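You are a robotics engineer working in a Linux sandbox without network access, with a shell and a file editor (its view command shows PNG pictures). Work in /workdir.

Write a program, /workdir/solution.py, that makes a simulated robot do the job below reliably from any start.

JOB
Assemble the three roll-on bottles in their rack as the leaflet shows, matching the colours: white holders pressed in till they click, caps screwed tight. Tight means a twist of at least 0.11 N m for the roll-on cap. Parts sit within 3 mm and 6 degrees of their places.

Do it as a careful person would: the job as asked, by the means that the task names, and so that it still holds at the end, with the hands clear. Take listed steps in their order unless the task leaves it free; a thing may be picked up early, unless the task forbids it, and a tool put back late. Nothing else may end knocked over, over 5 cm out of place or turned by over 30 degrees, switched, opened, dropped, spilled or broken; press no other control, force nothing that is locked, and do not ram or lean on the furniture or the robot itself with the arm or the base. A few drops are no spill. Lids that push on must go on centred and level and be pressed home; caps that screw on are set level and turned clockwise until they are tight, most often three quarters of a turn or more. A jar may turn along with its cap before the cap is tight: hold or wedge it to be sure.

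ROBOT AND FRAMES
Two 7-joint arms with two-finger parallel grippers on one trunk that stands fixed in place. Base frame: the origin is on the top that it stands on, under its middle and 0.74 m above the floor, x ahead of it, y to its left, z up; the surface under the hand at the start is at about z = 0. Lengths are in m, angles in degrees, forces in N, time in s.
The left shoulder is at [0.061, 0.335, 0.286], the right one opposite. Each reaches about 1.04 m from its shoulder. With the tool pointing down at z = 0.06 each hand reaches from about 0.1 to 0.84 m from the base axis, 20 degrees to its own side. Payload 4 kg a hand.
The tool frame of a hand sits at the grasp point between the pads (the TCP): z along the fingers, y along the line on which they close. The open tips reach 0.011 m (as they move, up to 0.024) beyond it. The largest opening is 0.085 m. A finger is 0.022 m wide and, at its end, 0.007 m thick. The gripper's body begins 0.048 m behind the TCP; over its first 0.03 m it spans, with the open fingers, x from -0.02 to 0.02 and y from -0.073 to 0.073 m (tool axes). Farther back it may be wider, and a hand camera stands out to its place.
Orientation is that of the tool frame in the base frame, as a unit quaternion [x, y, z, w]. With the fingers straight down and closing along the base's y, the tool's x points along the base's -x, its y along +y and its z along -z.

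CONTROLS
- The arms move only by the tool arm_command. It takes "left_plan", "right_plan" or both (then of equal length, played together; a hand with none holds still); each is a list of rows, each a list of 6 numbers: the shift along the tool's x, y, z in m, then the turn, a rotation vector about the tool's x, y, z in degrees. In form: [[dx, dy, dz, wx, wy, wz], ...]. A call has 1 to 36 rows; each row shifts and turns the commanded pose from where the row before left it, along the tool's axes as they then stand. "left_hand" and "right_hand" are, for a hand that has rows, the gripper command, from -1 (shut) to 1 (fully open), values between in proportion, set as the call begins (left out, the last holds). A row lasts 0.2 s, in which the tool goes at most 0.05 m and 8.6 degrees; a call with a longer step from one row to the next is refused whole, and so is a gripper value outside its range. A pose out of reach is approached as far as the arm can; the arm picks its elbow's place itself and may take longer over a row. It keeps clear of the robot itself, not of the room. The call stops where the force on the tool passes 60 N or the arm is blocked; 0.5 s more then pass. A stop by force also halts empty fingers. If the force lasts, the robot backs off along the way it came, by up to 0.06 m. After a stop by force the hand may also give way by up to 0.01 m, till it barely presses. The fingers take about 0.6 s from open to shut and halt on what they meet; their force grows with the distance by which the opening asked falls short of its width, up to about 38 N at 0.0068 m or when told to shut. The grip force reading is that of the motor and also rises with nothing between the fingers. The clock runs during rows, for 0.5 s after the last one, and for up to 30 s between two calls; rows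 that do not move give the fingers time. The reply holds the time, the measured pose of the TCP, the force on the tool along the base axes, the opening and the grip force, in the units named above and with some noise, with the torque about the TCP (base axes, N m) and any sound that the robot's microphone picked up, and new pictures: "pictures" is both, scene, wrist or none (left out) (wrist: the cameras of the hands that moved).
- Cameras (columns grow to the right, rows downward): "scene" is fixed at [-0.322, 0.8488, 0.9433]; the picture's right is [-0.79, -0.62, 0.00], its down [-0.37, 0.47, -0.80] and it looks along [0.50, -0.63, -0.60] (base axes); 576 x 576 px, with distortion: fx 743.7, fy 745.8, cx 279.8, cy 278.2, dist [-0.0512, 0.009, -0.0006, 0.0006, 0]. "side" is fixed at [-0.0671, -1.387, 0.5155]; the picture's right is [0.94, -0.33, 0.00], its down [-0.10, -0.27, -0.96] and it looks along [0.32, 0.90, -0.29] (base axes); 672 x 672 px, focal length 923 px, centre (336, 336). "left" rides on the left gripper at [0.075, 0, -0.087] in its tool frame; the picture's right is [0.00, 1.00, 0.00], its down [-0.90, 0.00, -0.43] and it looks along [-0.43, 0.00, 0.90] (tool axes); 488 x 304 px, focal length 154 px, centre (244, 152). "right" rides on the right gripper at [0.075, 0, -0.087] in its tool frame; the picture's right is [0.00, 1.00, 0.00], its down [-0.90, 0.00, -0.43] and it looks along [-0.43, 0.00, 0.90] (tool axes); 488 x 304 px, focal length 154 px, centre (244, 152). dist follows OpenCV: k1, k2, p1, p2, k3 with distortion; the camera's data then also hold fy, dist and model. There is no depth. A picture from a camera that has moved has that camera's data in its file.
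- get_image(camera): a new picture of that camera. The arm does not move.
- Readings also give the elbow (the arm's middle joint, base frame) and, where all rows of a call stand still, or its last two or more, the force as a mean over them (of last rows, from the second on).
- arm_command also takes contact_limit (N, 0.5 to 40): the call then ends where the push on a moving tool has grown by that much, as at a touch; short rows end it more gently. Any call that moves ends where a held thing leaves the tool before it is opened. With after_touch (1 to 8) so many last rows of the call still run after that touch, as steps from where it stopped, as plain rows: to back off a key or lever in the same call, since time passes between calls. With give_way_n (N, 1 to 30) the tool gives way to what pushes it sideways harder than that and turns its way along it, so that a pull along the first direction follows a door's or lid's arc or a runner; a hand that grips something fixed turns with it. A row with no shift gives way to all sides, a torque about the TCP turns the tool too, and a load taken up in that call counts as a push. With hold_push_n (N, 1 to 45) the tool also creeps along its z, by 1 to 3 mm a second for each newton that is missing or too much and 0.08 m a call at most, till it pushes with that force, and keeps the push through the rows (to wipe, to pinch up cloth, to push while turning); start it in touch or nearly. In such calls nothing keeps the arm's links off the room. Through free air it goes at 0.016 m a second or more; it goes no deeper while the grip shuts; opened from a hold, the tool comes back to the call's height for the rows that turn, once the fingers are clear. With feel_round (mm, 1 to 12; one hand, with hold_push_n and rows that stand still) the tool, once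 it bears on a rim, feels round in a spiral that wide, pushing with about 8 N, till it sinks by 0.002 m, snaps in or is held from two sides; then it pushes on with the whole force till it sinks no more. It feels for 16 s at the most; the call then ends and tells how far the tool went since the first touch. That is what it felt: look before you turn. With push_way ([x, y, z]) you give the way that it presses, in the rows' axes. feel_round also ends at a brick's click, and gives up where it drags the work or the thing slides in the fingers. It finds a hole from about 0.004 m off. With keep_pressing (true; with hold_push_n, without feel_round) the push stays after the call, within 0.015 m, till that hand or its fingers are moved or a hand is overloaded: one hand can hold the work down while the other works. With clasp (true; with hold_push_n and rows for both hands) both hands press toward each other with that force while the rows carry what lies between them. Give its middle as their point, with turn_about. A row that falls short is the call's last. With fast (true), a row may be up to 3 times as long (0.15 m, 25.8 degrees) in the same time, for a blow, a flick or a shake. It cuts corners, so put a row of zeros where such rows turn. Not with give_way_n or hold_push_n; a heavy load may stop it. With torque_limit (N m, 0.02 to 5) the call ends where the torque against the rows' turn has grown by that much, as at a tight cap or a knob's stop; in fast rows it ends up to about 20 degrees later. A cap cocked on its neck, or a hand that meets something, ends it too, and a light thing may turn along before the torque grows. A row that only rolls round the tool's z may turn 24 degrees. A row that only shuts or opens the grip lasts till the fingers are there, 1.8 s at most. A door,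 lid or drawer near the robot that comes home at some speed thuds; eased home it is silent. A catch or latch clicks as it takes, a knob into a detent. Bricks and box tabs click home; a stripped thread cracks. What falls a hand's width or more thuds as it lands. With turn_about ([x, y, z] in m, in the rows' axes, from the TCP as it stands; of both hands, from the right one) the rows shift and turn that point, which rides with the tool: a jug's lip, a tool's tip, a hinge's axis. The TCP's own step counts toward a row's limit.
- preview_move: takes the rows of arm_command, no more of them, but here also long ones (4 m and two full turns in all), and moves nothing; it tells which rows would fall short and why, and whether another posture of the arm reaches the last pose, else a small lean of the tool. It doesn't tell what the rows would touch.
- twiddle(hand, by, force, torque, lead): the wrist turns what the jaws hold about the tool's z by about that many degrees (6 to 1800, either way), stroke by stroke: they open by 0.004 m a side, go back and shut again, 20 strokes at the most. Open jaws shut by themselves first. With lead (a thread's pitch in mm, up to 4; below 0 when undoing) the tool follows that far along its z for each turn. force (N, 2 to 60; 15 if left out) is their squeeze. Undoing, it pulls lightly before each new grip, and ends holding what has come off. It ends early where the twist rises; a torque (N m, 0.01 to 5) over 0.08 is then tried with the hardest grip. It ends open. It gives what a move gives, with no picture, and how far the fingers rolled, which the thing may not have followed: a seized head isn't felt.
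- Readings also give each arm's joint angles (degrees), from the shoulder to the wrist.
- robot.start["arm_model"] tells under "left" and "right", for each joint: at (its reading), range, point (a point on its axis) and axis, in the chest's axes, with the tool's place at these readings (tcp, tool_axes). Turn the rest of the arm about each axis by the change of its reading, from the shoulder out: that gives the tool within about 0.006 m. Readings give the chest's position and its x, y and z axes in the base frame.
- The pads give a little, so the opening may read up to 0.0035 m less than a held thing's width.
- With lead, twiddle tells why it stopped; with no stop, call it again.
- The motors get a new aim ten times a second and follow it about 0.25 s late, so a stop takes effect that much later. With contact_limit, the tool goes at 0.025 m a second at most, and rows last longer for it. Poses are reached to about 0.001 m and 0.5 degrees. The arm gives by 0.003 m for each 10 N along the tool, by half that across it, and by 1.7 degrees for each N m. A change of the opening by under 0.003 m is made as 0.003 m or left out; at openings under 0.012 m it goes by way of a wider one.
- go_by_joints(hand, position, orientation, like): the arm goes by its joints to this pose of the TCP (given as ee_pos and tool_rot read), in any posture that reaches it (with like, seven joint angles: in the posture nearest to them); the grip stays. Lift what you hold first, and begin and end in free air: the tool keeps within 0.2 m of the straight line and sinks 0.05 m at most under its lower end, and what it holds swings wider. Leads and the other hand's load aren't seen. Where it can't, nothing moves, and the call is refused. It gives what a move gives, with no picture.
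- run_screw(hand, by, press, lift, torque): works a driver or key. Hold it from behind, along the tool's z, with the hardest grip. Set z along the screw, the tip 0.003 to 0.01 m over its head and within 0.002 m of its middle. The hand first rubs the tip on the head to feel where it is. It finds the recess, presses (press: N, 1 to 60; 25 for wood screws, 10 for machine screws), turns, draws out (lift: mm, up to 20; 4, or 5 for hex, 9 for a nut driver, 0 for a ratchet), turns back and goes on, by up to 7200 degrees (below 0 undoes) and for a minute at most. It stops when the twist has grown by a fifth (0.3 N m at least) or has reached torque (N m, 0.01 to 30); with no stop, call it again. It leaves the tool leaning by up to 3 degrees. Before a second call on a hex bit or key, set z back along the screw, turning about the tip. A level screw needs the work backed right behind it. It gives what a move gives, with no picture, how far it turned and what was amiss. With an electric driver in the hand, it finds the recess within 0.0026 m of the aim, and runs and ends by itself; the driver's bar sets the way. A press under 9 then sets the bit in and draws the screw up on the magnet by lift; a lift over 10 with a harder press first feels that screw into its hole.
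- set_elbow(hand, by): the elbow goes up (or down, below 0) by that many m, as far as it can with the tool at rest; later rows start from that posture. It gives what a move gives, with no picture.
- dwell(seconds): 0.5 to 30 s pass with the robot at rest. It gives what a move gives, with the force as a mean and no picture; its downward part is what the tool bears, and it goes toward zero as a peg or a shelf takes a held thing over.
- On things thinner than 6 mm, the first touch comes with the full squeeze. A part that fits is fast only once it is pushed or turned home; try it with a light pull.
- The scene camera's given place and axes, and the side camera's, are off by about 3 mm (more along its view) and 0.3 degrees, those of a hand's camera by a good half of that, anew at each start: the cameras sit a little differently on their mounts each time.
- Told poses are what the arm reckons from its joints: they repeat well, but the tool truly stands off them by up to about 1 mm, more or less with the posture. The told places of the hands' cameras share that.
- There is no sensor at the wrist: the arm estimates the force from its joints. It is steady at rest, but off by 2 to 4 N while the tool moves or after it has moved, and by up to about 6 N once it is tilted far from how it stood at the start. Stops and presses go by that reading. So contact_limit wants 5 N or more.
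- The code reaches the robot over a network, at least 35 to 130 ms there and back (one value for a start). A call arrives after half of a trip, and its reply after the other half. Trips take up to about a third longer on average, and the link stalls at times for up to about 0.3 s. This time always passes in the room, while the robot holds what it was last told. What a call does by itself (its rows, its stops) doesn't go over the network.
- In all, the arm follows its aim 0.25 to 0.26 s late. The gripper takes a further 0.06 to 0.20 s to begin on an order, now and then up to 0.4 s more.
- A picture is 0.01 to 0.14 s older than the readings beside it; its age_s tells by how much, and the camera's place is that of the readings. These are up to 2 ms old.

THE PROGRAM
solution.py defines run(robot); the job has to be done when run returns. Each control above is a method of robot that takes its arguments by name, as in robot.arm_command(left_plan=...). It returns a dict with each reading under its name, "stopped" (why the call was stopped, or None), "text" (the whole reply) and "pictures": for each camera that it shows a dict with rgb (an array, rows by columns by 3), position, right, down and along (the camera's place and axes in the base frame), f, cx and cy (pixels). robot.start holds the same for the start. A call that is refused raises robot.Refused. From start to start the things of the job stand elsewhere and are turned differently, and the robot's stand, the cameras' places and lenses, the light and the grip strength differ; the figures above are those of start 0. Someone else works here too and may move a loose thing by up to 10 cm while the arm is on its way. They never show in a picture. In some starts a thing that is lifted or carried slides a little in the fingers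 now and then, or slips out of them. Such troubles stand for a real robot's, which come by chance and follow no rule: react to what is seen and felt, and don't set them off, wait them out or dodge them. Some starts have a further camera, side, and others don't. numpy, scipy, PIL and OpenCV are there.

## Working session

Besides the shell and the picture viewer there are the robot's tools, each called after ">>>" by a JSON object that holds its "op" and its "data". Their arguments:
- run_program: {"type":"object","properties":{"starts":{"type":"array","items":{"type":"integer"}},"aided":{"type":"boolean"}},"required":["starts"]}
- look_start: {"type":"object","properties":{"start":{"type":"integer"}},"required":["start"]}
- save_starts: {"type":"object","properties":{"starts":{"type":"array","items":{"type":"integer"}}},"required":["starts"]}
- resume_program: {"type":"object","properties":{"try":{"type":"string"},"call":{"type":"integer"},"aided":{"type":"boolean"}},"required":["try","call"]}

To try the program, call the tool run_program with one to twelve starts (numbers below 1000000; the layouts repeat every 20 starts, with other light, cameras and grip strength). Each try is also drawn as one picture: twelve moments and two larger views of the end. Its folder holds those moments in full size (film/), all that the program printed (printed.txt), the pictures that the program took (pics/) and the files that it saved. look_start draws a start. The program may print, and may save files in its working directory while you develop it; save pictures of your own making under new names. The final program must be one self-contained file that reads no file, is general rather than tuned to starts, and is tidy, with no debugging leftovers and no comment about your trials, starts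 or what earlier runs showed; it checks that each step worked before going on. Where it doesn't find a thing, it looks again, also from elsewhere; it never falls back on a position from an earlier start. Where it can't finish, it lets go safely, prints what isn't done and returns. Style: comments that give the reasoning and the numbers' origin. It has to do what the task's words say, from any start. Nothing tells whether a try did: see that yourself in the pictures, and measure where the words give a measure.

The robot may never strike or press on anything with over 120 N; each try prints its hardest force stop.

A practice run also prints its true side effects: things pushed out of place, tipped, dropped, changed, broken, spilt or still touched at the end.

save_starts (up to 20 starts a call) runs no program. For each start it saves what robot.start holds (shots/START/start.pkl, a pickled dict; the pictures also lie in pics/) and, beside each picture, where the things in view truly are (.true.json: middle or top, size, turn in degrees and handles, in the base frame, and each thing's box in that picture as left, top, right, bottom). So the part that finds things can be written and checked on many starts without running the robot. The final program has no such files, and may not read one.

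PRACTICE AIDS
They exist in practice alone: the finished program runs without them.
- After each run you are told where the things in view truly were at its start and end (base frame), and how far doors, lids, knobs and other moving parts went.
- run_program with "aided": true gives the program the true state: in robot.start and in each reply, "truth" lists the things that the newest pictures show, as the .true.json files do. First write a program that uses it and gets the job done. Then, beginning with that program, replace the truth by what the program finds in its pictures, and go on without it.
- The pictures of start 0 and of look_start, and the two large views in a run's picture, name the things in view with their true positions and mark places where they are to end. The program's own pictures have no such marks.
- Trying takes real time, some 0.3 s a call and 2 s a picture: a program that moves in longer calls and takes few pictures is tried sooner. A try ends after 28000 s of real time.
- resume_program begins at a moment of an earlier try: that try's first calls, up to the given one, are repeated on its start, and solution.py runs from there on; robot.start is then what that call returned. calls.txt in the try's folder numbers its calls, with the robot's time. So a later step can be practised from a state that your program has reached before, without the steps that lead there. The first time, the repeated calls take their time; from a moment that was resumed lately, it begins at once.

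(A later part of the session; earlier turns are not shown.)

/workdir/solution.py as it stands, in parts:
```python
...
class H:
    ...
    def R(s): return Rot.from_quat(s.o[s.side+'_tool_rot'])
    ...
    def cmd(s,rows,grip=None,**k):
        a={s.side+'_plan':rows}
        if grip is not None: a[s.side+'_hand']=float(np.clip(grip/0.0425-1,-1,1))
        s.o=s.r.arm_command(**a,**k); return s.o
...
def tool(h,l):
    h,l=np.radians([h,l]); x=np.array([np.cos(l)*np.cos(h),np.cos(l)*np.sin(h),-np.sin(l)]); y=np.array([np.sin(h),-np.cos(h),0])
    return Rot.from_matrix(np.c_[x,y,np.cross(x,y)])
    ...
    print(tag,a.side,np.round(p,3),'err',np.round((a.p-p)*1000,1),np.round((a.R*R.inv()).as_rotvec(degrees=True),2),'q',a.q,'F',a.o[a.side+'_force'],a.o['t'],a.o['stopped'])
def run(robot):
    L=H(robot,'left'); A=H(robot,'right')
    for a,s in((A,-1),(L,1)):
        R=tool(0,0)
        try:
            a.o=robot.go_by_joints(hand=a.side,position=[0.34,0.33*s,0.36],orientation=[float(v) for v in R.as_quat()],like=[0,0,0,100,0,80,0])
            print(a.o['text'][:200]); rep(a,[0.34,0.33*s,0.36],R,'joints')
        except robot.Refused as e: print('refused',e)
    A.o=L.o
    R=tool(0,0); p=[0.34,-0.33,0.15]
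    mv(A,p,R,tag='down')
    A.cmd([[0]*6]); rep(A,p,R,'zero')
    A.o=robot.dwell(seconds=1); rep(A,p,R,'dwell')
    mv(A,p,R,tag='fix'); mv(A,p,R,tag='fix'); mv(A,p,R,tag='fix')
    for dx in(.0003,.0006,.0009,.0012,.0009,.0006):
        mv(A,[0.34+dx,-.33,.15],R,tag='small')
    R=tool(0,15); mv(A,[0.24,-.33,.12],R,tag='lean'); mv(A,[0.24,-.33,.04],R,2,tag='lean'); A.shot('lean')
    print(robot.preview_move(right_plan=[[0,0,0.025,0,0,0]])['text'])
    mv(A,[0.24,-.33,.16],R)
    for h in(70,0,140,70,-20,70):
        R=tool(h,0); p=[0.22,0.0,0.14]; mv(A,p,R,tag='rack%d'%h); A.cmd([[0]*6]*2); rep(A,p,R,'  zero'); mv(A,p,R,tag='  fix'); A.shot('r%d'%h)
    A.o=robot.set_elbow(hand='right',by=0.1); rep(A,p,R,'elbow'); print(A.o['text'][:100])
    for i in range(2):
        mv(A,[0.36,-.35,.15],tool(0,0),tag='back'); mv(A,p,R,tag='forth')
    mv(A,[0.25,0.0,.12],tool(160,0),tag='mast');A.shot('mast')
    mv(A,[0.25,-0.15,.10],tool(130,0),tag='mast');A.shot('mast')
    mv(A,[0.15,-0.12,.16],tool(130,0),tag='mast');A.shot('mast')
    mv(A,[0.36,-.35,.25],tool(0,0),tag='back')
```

```bash
cd /workdir; cat $(ls -d runs/* | tail -1)/printed.txt | grep -v "^left_\|^right_" | cut -c1-200
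```

```text
t: 7.3
joints right [ 0.34 -0.33  0.36] err [-0.3 -0.2  0. ] [-0.11  0.11  0.23] q [4.1, -4.5, 4.0, 101.0, 0.4, 83.5, -0.1] F [-0.8, 0.1, 2.0] 7.3 None
t: 15.2
l
joints left [0.34 0.33 0.36] err [-0.4 -0.1 -0.1] [ 0.11 -0.23 -0.11] q [-1.8, -4.5, -1.5, 101.1, 0.0, 83.3, 0.4] F [-0.2, 1.3, 1.6] 15.2 None
down right [ 0.34 -0.33  0.15] err [-0.2  0.2 -0.2] [ 0.23  0.23 -0.34] q [-2.2, 10.7, -2.0, 129.1, 0.2, 40.4, -0.3] F [-1.9, -0.4, 2.3] 17.0 None
zero right [ 0.34 -0.33  0.15] err [-0.1  0.4  0.3] [ 0.23  0.   -0.34] q [-2.2, 10.5, -2.0, 129.1, 0.2, 40.4, -0.2] F [-1.8, -0.5, 2.5] 17.7 None
dwell right [ 0.34 -0.33  0.15] err [0.  0.4 0.3] [ 0.23  0.   -0.34] q [-2.2, 10.6, -2.0, 129.1, 0.2, 40.4, -0.2] F [-1.8, -0.6, 2.4] 19.3 None
fix right [ 0.34 -0.33  0.15] err [ 0.1  0.5 -0.7] [-0.23 -0.34  0.23] q [-1.8, 10.5, -2.1, 129.5, 0.9, 39.7, -0.7] F [-2.1, -0.6, 1.0] 20.1 None
fix right [ 0.34 -0.33  0.15] err [ 0.3 -0.2  0.2] [-0.11  0.46 -0.34] q [-1.9, 10.8, -1.9, 128.8, 0.7, 40.8, -0.8] F [-1.1, -0.7, 0.4] 20.8 None
fix right [ 0.34 -0.33  0.15] err [-0.4  0.4  0.1] [0.23 0.   0.23] q [-2.3, 10.5, -2.1, 129.2, 0.2, 40.3, 0.2] F [-1.0, -0.2, -0.1] 21.6 None
small right [ 0.34 -0.33  0.15] err [-0.  -0.5  0.5] [0.23 0.   0.23] q [-2.4, 10.6, -2.1, 129.1, 0.2, 40.3, 0.4] F [-0.8, 0.1, 1.0] 22.3 None
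small right [ 0.341 -0.33   0.15 ] err [-0.4 -0.3  0.4] [-0.23 -0.34 -0.34] q [-1.9, 10.4, -1.9, 129.4, 0.8, 39.9, -1.0] F [-0.2, -1.1, 1.2] 23.1 None
small right [ 0.341 -0.33   0.15 ] err [ 0.1  0.4 -1. ] [-0.11  0.46  0.11] q [-1.9, 11.1, -2.0, 128.8, 0.7, 40.5, -0.5] F [-0.8, -0.9, 0.6] 23.9 None
small right [ 0.341 -0.33   0.15 ] err [-0.3  0.2 -0.2] [0.23 0.   0.11] q [-2.4, 10.7, -2.1, 129.1, 0.2, 40.2, 0.3] F [-1.1, -1.3, 0.2] 24.6 None
small right [ 0.341 -0.33   0.15 ] err [ 0.8 -0.5 -0.1] [-0.23 -0.34  0.11] q [-2.0, 10.6, -2.0, 129.2, 0.8, 39.9, -0.5] F [-1.3, 0.1, 0.4] 25.4 None
small right [ 0.341 -0.33   0.15 ] err [0.2 0.  0.7] [ 0.34 -0.11 -0.34] q [-2.3, 10.6, -2.0, 129.0, 0.2, 40.4, -0.2] F [-0.7, -0.7, 0.0] 26.1 None
lean right [ 0.24 -0.33  0.12] err [-1.2  0.1  0.1] [-0.23  0.17  0.03] q [-1.7, 14.7, -2.0, 136.0, 0.9, 44.5, -1.0] F [-0.9, 0.2, 0.3] 27.4 None
lean right [ 0.24 -0.33  0.04] err [-0.1 -0.1 -0.5] [ 0.11  0.06 -0.01] q [-1.5, 30.4, -1.4, 140.8, 1.7, 23.9, -1.4] F [-0.2, -1.6, 0.5] 29.0 None
every row is in reach
 right [ 0.24 -0.33  0.16] err [-0.3  0.   0.2] [ 0.11 -0.07 -0.01] q [-2.6, 8.2, -2.5, 132.4, 0.3, 54.3, -0.2] F [-1.5, 0.4, 0.3] 30.5 None
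rack70 right [0.22 0.   0.14] err [ 0.3 -0.5 -1. ] [-0.38  0.15 -0.11] q [42.6, 24.4, -28.2, 114.6, 15.9, 45.2, -10.2] F [-1.1, -0.1, 1.0] 33.6 None
  zero right [0.22 0.   0.14] err [ 0.3 -0.5 -1. ] [-0.54  0.18 -0.11] q [42.6, 24.4, -28.2, 114.6, 15.9, 45.2, -10.2] F [-1.1, -0.1, 1.0] 35.3 None
  fix right [0.22 0.   0.14] err [0.6 0.9 0.1] [0.35 0.1  0.37] q [42.2, 24.0, -28.5, 114.9, 15.8, 44.5, -9.6] F [-1.1, -1.1, 0.9] 36.1 None
rack0 right [0.22 0.   0.14] err [-1.2 -0.2 -0.1] [ 0.11  0.   -0.11] q [56.4, 21.5, -9.9, 115.6, 5.3, 43.2, -69.5] F [-1.0, -1.1, 0.4] 38.5 None
  zero right [0.22 0.   0.14] err [-0.1 -0.7 -0.1] [ 0.11  0.   -0.11] q [56.3, 21.5, -9.9, 115.6, 5.2, 43.2, -69.4] F [-1.4, -1.9, 1.2] 39.5 None
  fix right [0.22 0.   0.14] err [-0.8  0.2  0. ] [ 0.11  0.   -0.11] q [56.4, 21.5, -9.9, 115.5, 5.3, 43.3, -69.6] F [-1.5, -2.1, 0.8] 40.2 None
rack140 right [0.22 0.   0.14] err [-0.5  0.1  0.2] [-0.12 -0.32  0.27] q [30.6, 28.8, -46.4, 114.5, 28.2, 48.4, 47.4] F [-0.8, -1.1, 1.4] 44.5 None
  zero right [0.22 0.   0.14] err [-0.5 -0.   0.2] [-0.12 -0.32  0.12] q [30.7, 28.8, -46.3, 114.5, 28.2, 48.4, 47.3] F [-0.9, -1.1, 1.4] 45.4 None
  fix right [0.22 0.   0.14] err [0.2 0.7 0.3] [-0.12 -0.32  0.12] q [30.7, 28.9, -46.3, 114.3, 28.2, 48.5, 47.3] F [-1.8, -1.4, 1.6] 46.2 None
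rack70 right [0.22 0.   0.14] err [-0.1  0.1 -0.1] [ 0.02  0.57 -0.2 ] q [42.9, 24.0, -27.3, 114.6, 14.6, 45.0, -8.9] F [-1.1, -1.2, 1.5] 48.6 None
  zero right [0.22 0.   0.14] err [ 0.  -0.  -0.1] [-0.14  0.6   0.05] q [42.9, 24.0, -27.4, 114.6, 14.7, 45.0, -8.8] F [-1.1, -1.2, 1.5] 49.6 None
  fix right [0.22 0.   0.14] err [-0.1 -0.  -0.2] [0.25 0.04 0.05] q [43.1, 23.7, -27.3, 115.1, 14.9, 44.4, -9.1] F [-1.2, 0.3, 1.5] 50.3 None
rack-20 right [0.22 0.   0.14] err [ 0.  -0.6 -0.1] [ 0.21 -0.15 -0.62] q [61.2, 21.1, -3.5, 115.8, 2.0, 43.0, -86.6] F [-1.7, 0.7, -0.8] 53.4 None
  zero right [0.22 0.   0.14] err [ 0.2 -0.6 -0.1] [ 0.21 -0.15 -0.39] q [61.2, 21.1, -3.6, 115.8, 2.1, 43.0, -86.4] F [-1.6, 0.6, -0.8] 54.3 None
  fix right [0.22 0.   0.14] err [-0.3 -0.1 -0.1] [-0.32  0.17  0.08] q [60.9, 21.4, -3.9, 115.3, 1.9, 43.7, -85.8] F [-1.7, -1.0, 0.4] 55.1 None
rack70 right [0.22 0.   0.14] err [-0.6 -0.1  0.2] [-0.06 -0.32  0.05] q [43.0, 23.9, -28.2, 115.0, 16.3, 44.7, -10.8] F [-0.9, -0.2, 0.6] 58.1 None
  zero right [0.22 0.   0.14] err [-0.6 -0.2  0.1] [-0.06 -0.32 -0.2 ] q [43.0, 23.9, -28.1, 115.0, 16.2, 44.7, -10.9] F [-0.9, -0.2, 0.6] 59.1 None
  fix right [0.22 0.   0.14] err [0.2 0.5 0.2] [ 0.32 -0.06  0.21] q [42.3, 23.9, -28.5, 115.1, 15.9, 44.4, -9.8] F [-2.3, -0.9, 1.1] 59.8 None
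elbow right [0.22 0.   0.14] err [0.1 0.5 0. ] [ 0.32 -0.06  0.3 ] q [52.5, 21.9, -14.7, 115.4, 7.8, 43.3, -1.6] F [-1.8, 0.5, 1.1] 61.2 None
t: 61.2
back right [ 0.36 -0.35  0.15] err [-0.9 -1.3  1. ] [-0.23  0.23 -0.34] q [6.5, 12.7, 12.5, 126.1, -3.8, 41.9, 8.2] F [-1.2, 0.1, 0.2] 63.9 None
forth right [0.22 0.   0.14] err [-1.3  0.8  0.2] [-0.07  0.09  0.05] q [52.7, 22.1, -14.8, 115.1, 7.9, 43.8, -2.3] F [-0.7, -0.3, 0.7] 66.6 None
back right [ 0.36 -0.35  0.15] err [1.2 0.9 0.7] [ 0.11 -0.23  0.  ] q [6.3, 12.7, 12.2, 126.2, -4.3, 41.3, 8.8] F [-2.3, 0.0, 1.3] 69.9 None
forth right [0.22 0.   0.14] err [-0.1 -1.9 -0.9] [-0.13  0.19 -0.11] q [51.9, 22.2, -15.3, 115.4, 8.0, 43.7, -2.1] F [-0.9, -1.0, 0.8] 73.2 None
mast right [0.25 0.   0.12] err [-1.2  0.1  0.6] [ 0.07 -0.25  0.66] q [32.5, 30.2, -38.4, 113.9, 26.7, 44.6, 74.1] F [-2.0, 0.0, 0.6] 76.1 None
mast right [ 0.25 -0.15  0.1 ] err [-0.9 -0.7  0. ] [-0.01  0.26 -0.57] q [17.5, 19.6, -31.5, 135.7, 20.8, 29.1, 63.6] F [-0.4, 0.7, 1.0] 77.7 None
mast right [ 0.15 -0.12  0.16] err [-0.4  0.   0.1] [-0.09 -0.46  0.46] q [25.7, 5.4, -43.7, 134.9, 6.3, 41.3, 56.3] F [-1.2, 0.1, 0.6] 79.2 None
back right [ 0.36 -0.35  0.25] err [-0.2  0.7 -1.5] [ 0.    0.46 -0.11] q [-10.9, 3.7, -7.4, 114.3, 0.5, 62.5, 3.1] F [-1.2, 0.5, 0.4] 83.9 None
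```

```bash
cd /workdir; python3 - <<'E'
s=open('solution.py').read(); s=s[:s.index('def run(')]
s+='''
def run(robot):
    A=H(robot,'right'); R=tool(45,0); p=np.array([0.25,-0.05,0.2])
    A.o=robot.go_by_joints(hand='right',position=list(p),orientation=[float(v) for v in R.as_quat()],like=[55,10,0,110,0,60,0])
    out=[]
    def e(p,R): return np.round(np.r_[(A.p-p)*1000,(A.R*R.inv()).as_rotvec(degrees=True)],1)
    print('start',e(p,R))
    for sg in(1,-1):
        for i in range(8):
            A.cmd([[float(v) for v in R.inv().apply([sg*0.0002,0,0])]+[0,0,0]]); out.append(e(p,R)[:3])
    print(np.array(out).T)
    def rows(p0,R0,p,R,step=.04):
        d=(R0.inv()*R).as_rotvec(degrees=True); n=max(1,int(np.ceil(np.linalg.norm(p-p0)/step)),int(np.ceil(np.linalg.norm(d)/8)))
        return [[float(v) for v in np.r_[(R0*Rot.from_rotvec(d*k/n,degrees=True)).inv().apply((p-p0)/n),d/n]] for k in range(n)]
    rng=np.random.default_rng(0); pc,Rc=p,R; out=[]
    for i in range(16):
        pn=p+rng.uniform(-.04,.04,3); Rn=tool(45+rng.uniform(-20,20),0); A.cmd(rows(pc,Rc,pn,Rn)); pc,Rc=pn,Rn; out.append(e(pc,Rc))
    print('tracked'); print(np.array(out).T)
    for step in(.01,.002,.0007):
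        out=[]
        for i in range(8):
            pn=p+rng.uniform(-.01,.01,3)+[0,0,.02]; A.cmd(rows(pc,Rc,pn,Rc)); pc=pn; e0=e(pc,Rc)
            pn=pc-[0,0,.01]; A.cmd(rows(pc,Rc,pn,Rc,step)); pc=pn; e1=e(pc,Rc)
            pn=pc-[0,0,.01]; A.cmd(rows(pc,Rc,pn,Rc,step)); pc=pn; e2=e(pc,Rc)
            out.append(np.r_[e0[:3],e1[:3],e2[:3]])
        print('descent',step); print(np.array(out))
'''
open('solution.py','w').write("import numpy as np; np.set_printoptions(linewidth=200,suppress=True)\n"+s)
E
```

```text
(no output)
```

>>> {"op": "run_program", "data": {"starts": [0]}}

```text
start 0: the program ran to its end; ended at 157 s after 105 calls; force stops 0; side effects: none; picture: runs/004_start0/film.png
truly, at the start (base frame, m): capping rack middle [0.258, -0.022, 0.015], turned 140.0 degrees; roll-on bottle middle [0.451, 0.275, 0.04], turned -77.0 degrees; roller ball middle [0.3, -0.457, 0.013], turned -90.0 degrees; roll-on bottle middle [0.468, 0.205, 0.04], turned -77.0 degrees; roller ball middle [0.3, -0.313, 0.013], turned -90.0 degrees; roll-on bottle middle [0.435, 0.345, 0.04], turned -77.0 degrees; roller ball middle [0.3, -0.385, 0.013], turned -90.0 degrees; ball holder middle [0.318, 0.318, 0.015], turned -77.0 degrees; roll-on cap middle [0.42, -0.313, 0.023], turned -90.0 degrees; ball holder middle [0.334, 0.248, 0.015], turned -77.0 degrees; roll-on cap middle [0.42, -0.385, 0.023], turned -90.0 degrees; ball holder middle [0.351, 0.178, 0.015], turned -77.0 degrees; roll-on cap middle [0.42, -0.457, 0.023], turned -90.0 degrees; second roll-on tray middle [0.36, -0.385, 0.006], turned -90.0 degrees; first roll-on tray middle [0.393, 0.261, 0.006], turned -77.0 degrees; roll-on leaflet middle [0.621, -0.444, 0.133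], turned -91.0 degrees
truly, at the end (base frame, m): capping rack middle [0.258, -0.022, 0.015], turned 140.0 degrees; roll-on bottle middle [0.451, 0.275, 0.04], turned -77.0 degrees; roller ball middle [0.3, -0.457, 0.013], turned -90.0 degrees; roll-on bottle middle [0.468, 0.205, 0.04], turned -77.0 degrees; roller ball middle [0.3, -0.313, 0.013], turned -90.0 degrees; roll-on bottle middle [0.435, 0.345, 0.04], turned -77.0 degrees; roller ball middle [0.3, -0.385, 0.013], turned -90.0 degrees; ball holder middle [0.318, 0.318, 0.015], turned -77.0 degrees; roll-on cap middle [0.42, -0.313, 0.023], turned -90.0 degrees; ball holder middle [0.334, 0.248, 0.015], turned -77.0 degrees; roll-on cap middle [0.42, -0.385, 0.023], turned -90.0 degrees; ball holder middle [0.351, 0.178, 0.015], turned -77.0 degrees; roll-on cap middle [0.42, -0.457, 0.023], turned -90.0 degrees; first roll-on tray middle [0.393, 0.261, 0.006], turned -77.0 degrees; second roll-on tray middle [0.36, -0.385, 0.006], turned -90.0 degrees
start [ 0.1 -0.3 -0.4 -0.4  0.1 -0.1]
[[ 0.1  0.1  0.1  0.1  0.1  1.3  1.2  1.2  1.2  1.2  1.2  1.2  0.2  0.3  0.2  0.3]
 [-0.2 -0.2 -0.2 -0.2 -0.2  0.4  0.4  0.4  0.4  0.4  0.4  0.4 -0.3 -0.3 -0.3 -0.3]
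 [-0.2 -0.2 -0.2 -0.2 -0.2 -0.3 -0.3 -0.3 -0.3 -0.3 -0.3 -0.3 -0.4 -0.4 -0.4 -0.4]]
tracked
[[-0.5 -0.2 -0.5 -0.4 -0.5 -0.2  0.3  0.4 -0.3 -0.1  0.2 -0.3 -0.3  0.1 -0.6 -0.3]
 [-0.6  0.4  0.1 -0.7 -0.1 -0.2  0.   0.5 -0.  -0.1 -0.1  0.5  0.6 -0.6  0.5 -0.2]
 [-0.1  0.5  0.5  0.3  0.2  0.4  0.4  0.1  0.4  0.1  0.1  0.1  0.7  0.2 -0.4 -0.1]
 [-0.1 -0.3 -0.1  0.1 -0.1  0.   0.1  0.   0.   0.2  0.1 -0.2  0.2  0.2 -0.2  0.1]
 [ 0.1  0.1 -0.2 -0.1 -0.  -0.1  0.1  0.  -0.1  0.1  0.   0.2  0.1  0.3 -0.1  0.2]
 [ 0.1  0.2 -0.2 -0.1 -0.3 -0.1  0.  -0.3  0.   0.1  0.2 -0.1  0.1 -0.   0.1 -0.1]]
descent 0.01
[[-0.3  0.3  1.  -0.3  0.2  0.5 -0.6  0.3  0.4]
 [-0.1  0.1  1.  -0.3  0.1  0.3 -0.1  0.6  0.8]
 [-0.9  0.2  0.3 -0.1  0.6  0.8 -0.2 -0.   0.6]
 [ 0.   0.3  0.6  0.   0.2 -0.   0.1  0.3  0.3]
 [-0.3  0.3  1.2  0.1  0.1  0.4  0.1  0.1  0.4]
 [-0.1 -0.2 -0.  -0.2 -0.3  0.5 -0.1  0.   0.5]
 [-0.3  0.2  0.7 -0.4  0.3  0.7 -0.2  0.4  0.4]
 [ 0.  -0.   0.8  0.1  0.2  0.1 -0.2 -0.1  0.4]]
descent 0.002
[[-0.3 -0.2  0.9 -0.6  0.1  0.2  0.2 -0.1 -0.3]
 [-0.2  0.   0.5 -0.1  0.5  0.  -0.2  0.3 -0.2]
 [-0.8  0.5 -1.  -0.4  0.4 -0.7 -0.4  0.3 -0.9]
 [ 0.1  0.3  0.1 -0.3  0.4 -1.  -0.4  0.3 -1. ]
 [ 0.  -0.3 -1.4 -0.1 -0.2 -1.6  0.   0.2 -1.4]
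 [-0.2  0.6 -0.9 -0.2  0.7 -2.  -0.5  0.4 -2.3]
 [-0.3  0.8 -1.4 -0.1  0.6 -2.  -0.4  0.1 -2.7]
 [ 0.1 -0.7 -2.1 -0.   0.  -2.5  0.1  0.1 -3. ]]
descent 0.0007
[[ -0.5  -0.6  -2.1  -0.2  -0.1  -2.9  -0.2  -0.2  -3.9]
 [ -0.8   0.   -3.5  -0.1   0.   -4.4  -0.5  -0.1  -5.2]
 [ -0.3  -0.3  -4.8   0.6   0.2  -5.    0.2  -0.2  -5.5]
 [ -0.1   0.1  -5.6  -0.3   0.4  -5.7   0.2  -0.3  -6.8]
 [ -0.7   0.1  -6.1  -0.1  -0.   -7.6  -0.4  -0.   -7.8]
 [  0.2   0.4  -7.6  -0.3  -0.2  -8.3  -0.2   0.1  -8.3]
 [ -0.2  -0.6  -8.8   0.3   0.1  -9.3  -0.2  -0.6  -9.8]
 [ -0.3  -0.3  -9.5  -0.2   0.   -9.8  -0.2  -0.2 -10.8]]
```

```bash
cd /workdir; head -16 $(ls -d runs/* | tail -1)/printed.txt | cut -c1-200
```

```text
start [ 0.1 -0.3 -0.4 -0.4  0.1 -0.1]
[[ 0.1  0.1  0.1  0.1  0.1  1.3  1.2  1.2  1.2  1.2  1.2  1.2  0.2  0.3  0.2  0.3]
 [-0.2 -0.2 -0.2 -0.2 -0.2  0.4  0.4  0.4  0.4  0.4  0.4  0.4 -0.3 -0.3 -0.3 -0.3]
 [-0.2 -0.2 -0.2 -0.2 -0.2 -0.3 -0.3 -0.3 -0.3 -0.3 -0.3 -0.3 -0.4 -0.4 -0.4 -0.4]]
tracked
[[-0.5 -0.2 -0.5 -0.4 -0.5 -0.2  0.3  0.4 -0.3 -0.1  0.2 -0.3 -0.3  0.1 -0.6 -0.3]
 [-0.6  0.4  0.1 -0.7 -0.1 -0.2  0.   0.5 -0.  -0.1 -0.1  0.5  0.6 -0.6  0.5 -0.2]
 [-0.1  0.5  0.5  0.3  0.2  0.4  0.4  0.1  0.4  0.1  0.1  0.1  0.7  0.2 -0.4 -0.1]
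 [-0.1 -0.3 -0.1  0.1 -0.1  0.   0.1  0.   0.   0.2  0.1 -0.2  0.2  0.2 -0.2  0.1]
 [ 0.1  0.1 -0.2 -0.1 -0.  -0.1  0.1  0.  -0.1  0.1  0.   0.2  0.1  0.3 -0.1  0.2]
 [ 0.1  0.2 -0.2 -0.1 -0.3 -0.1  0.  -0.3  0.   0.1  0.2 -0.1  0.1 -0.   0.1 -0.1]]
descent 0.01
[[-0.3  0.3  1.  -0.3  0.2  0.5 -0.6  0.3  0.4]
 [-0.1  0.1  1.  -0.3  0.1  0.3 -0.1  0.6  0.8]
 [-0.9  0.2  0.3 -0.1  0.6  0.8 -0.2 -0.   0.6]
 [ 0.   0.3  0.6  0.   0.2 -0.   0.1  0.3  0.3]
```

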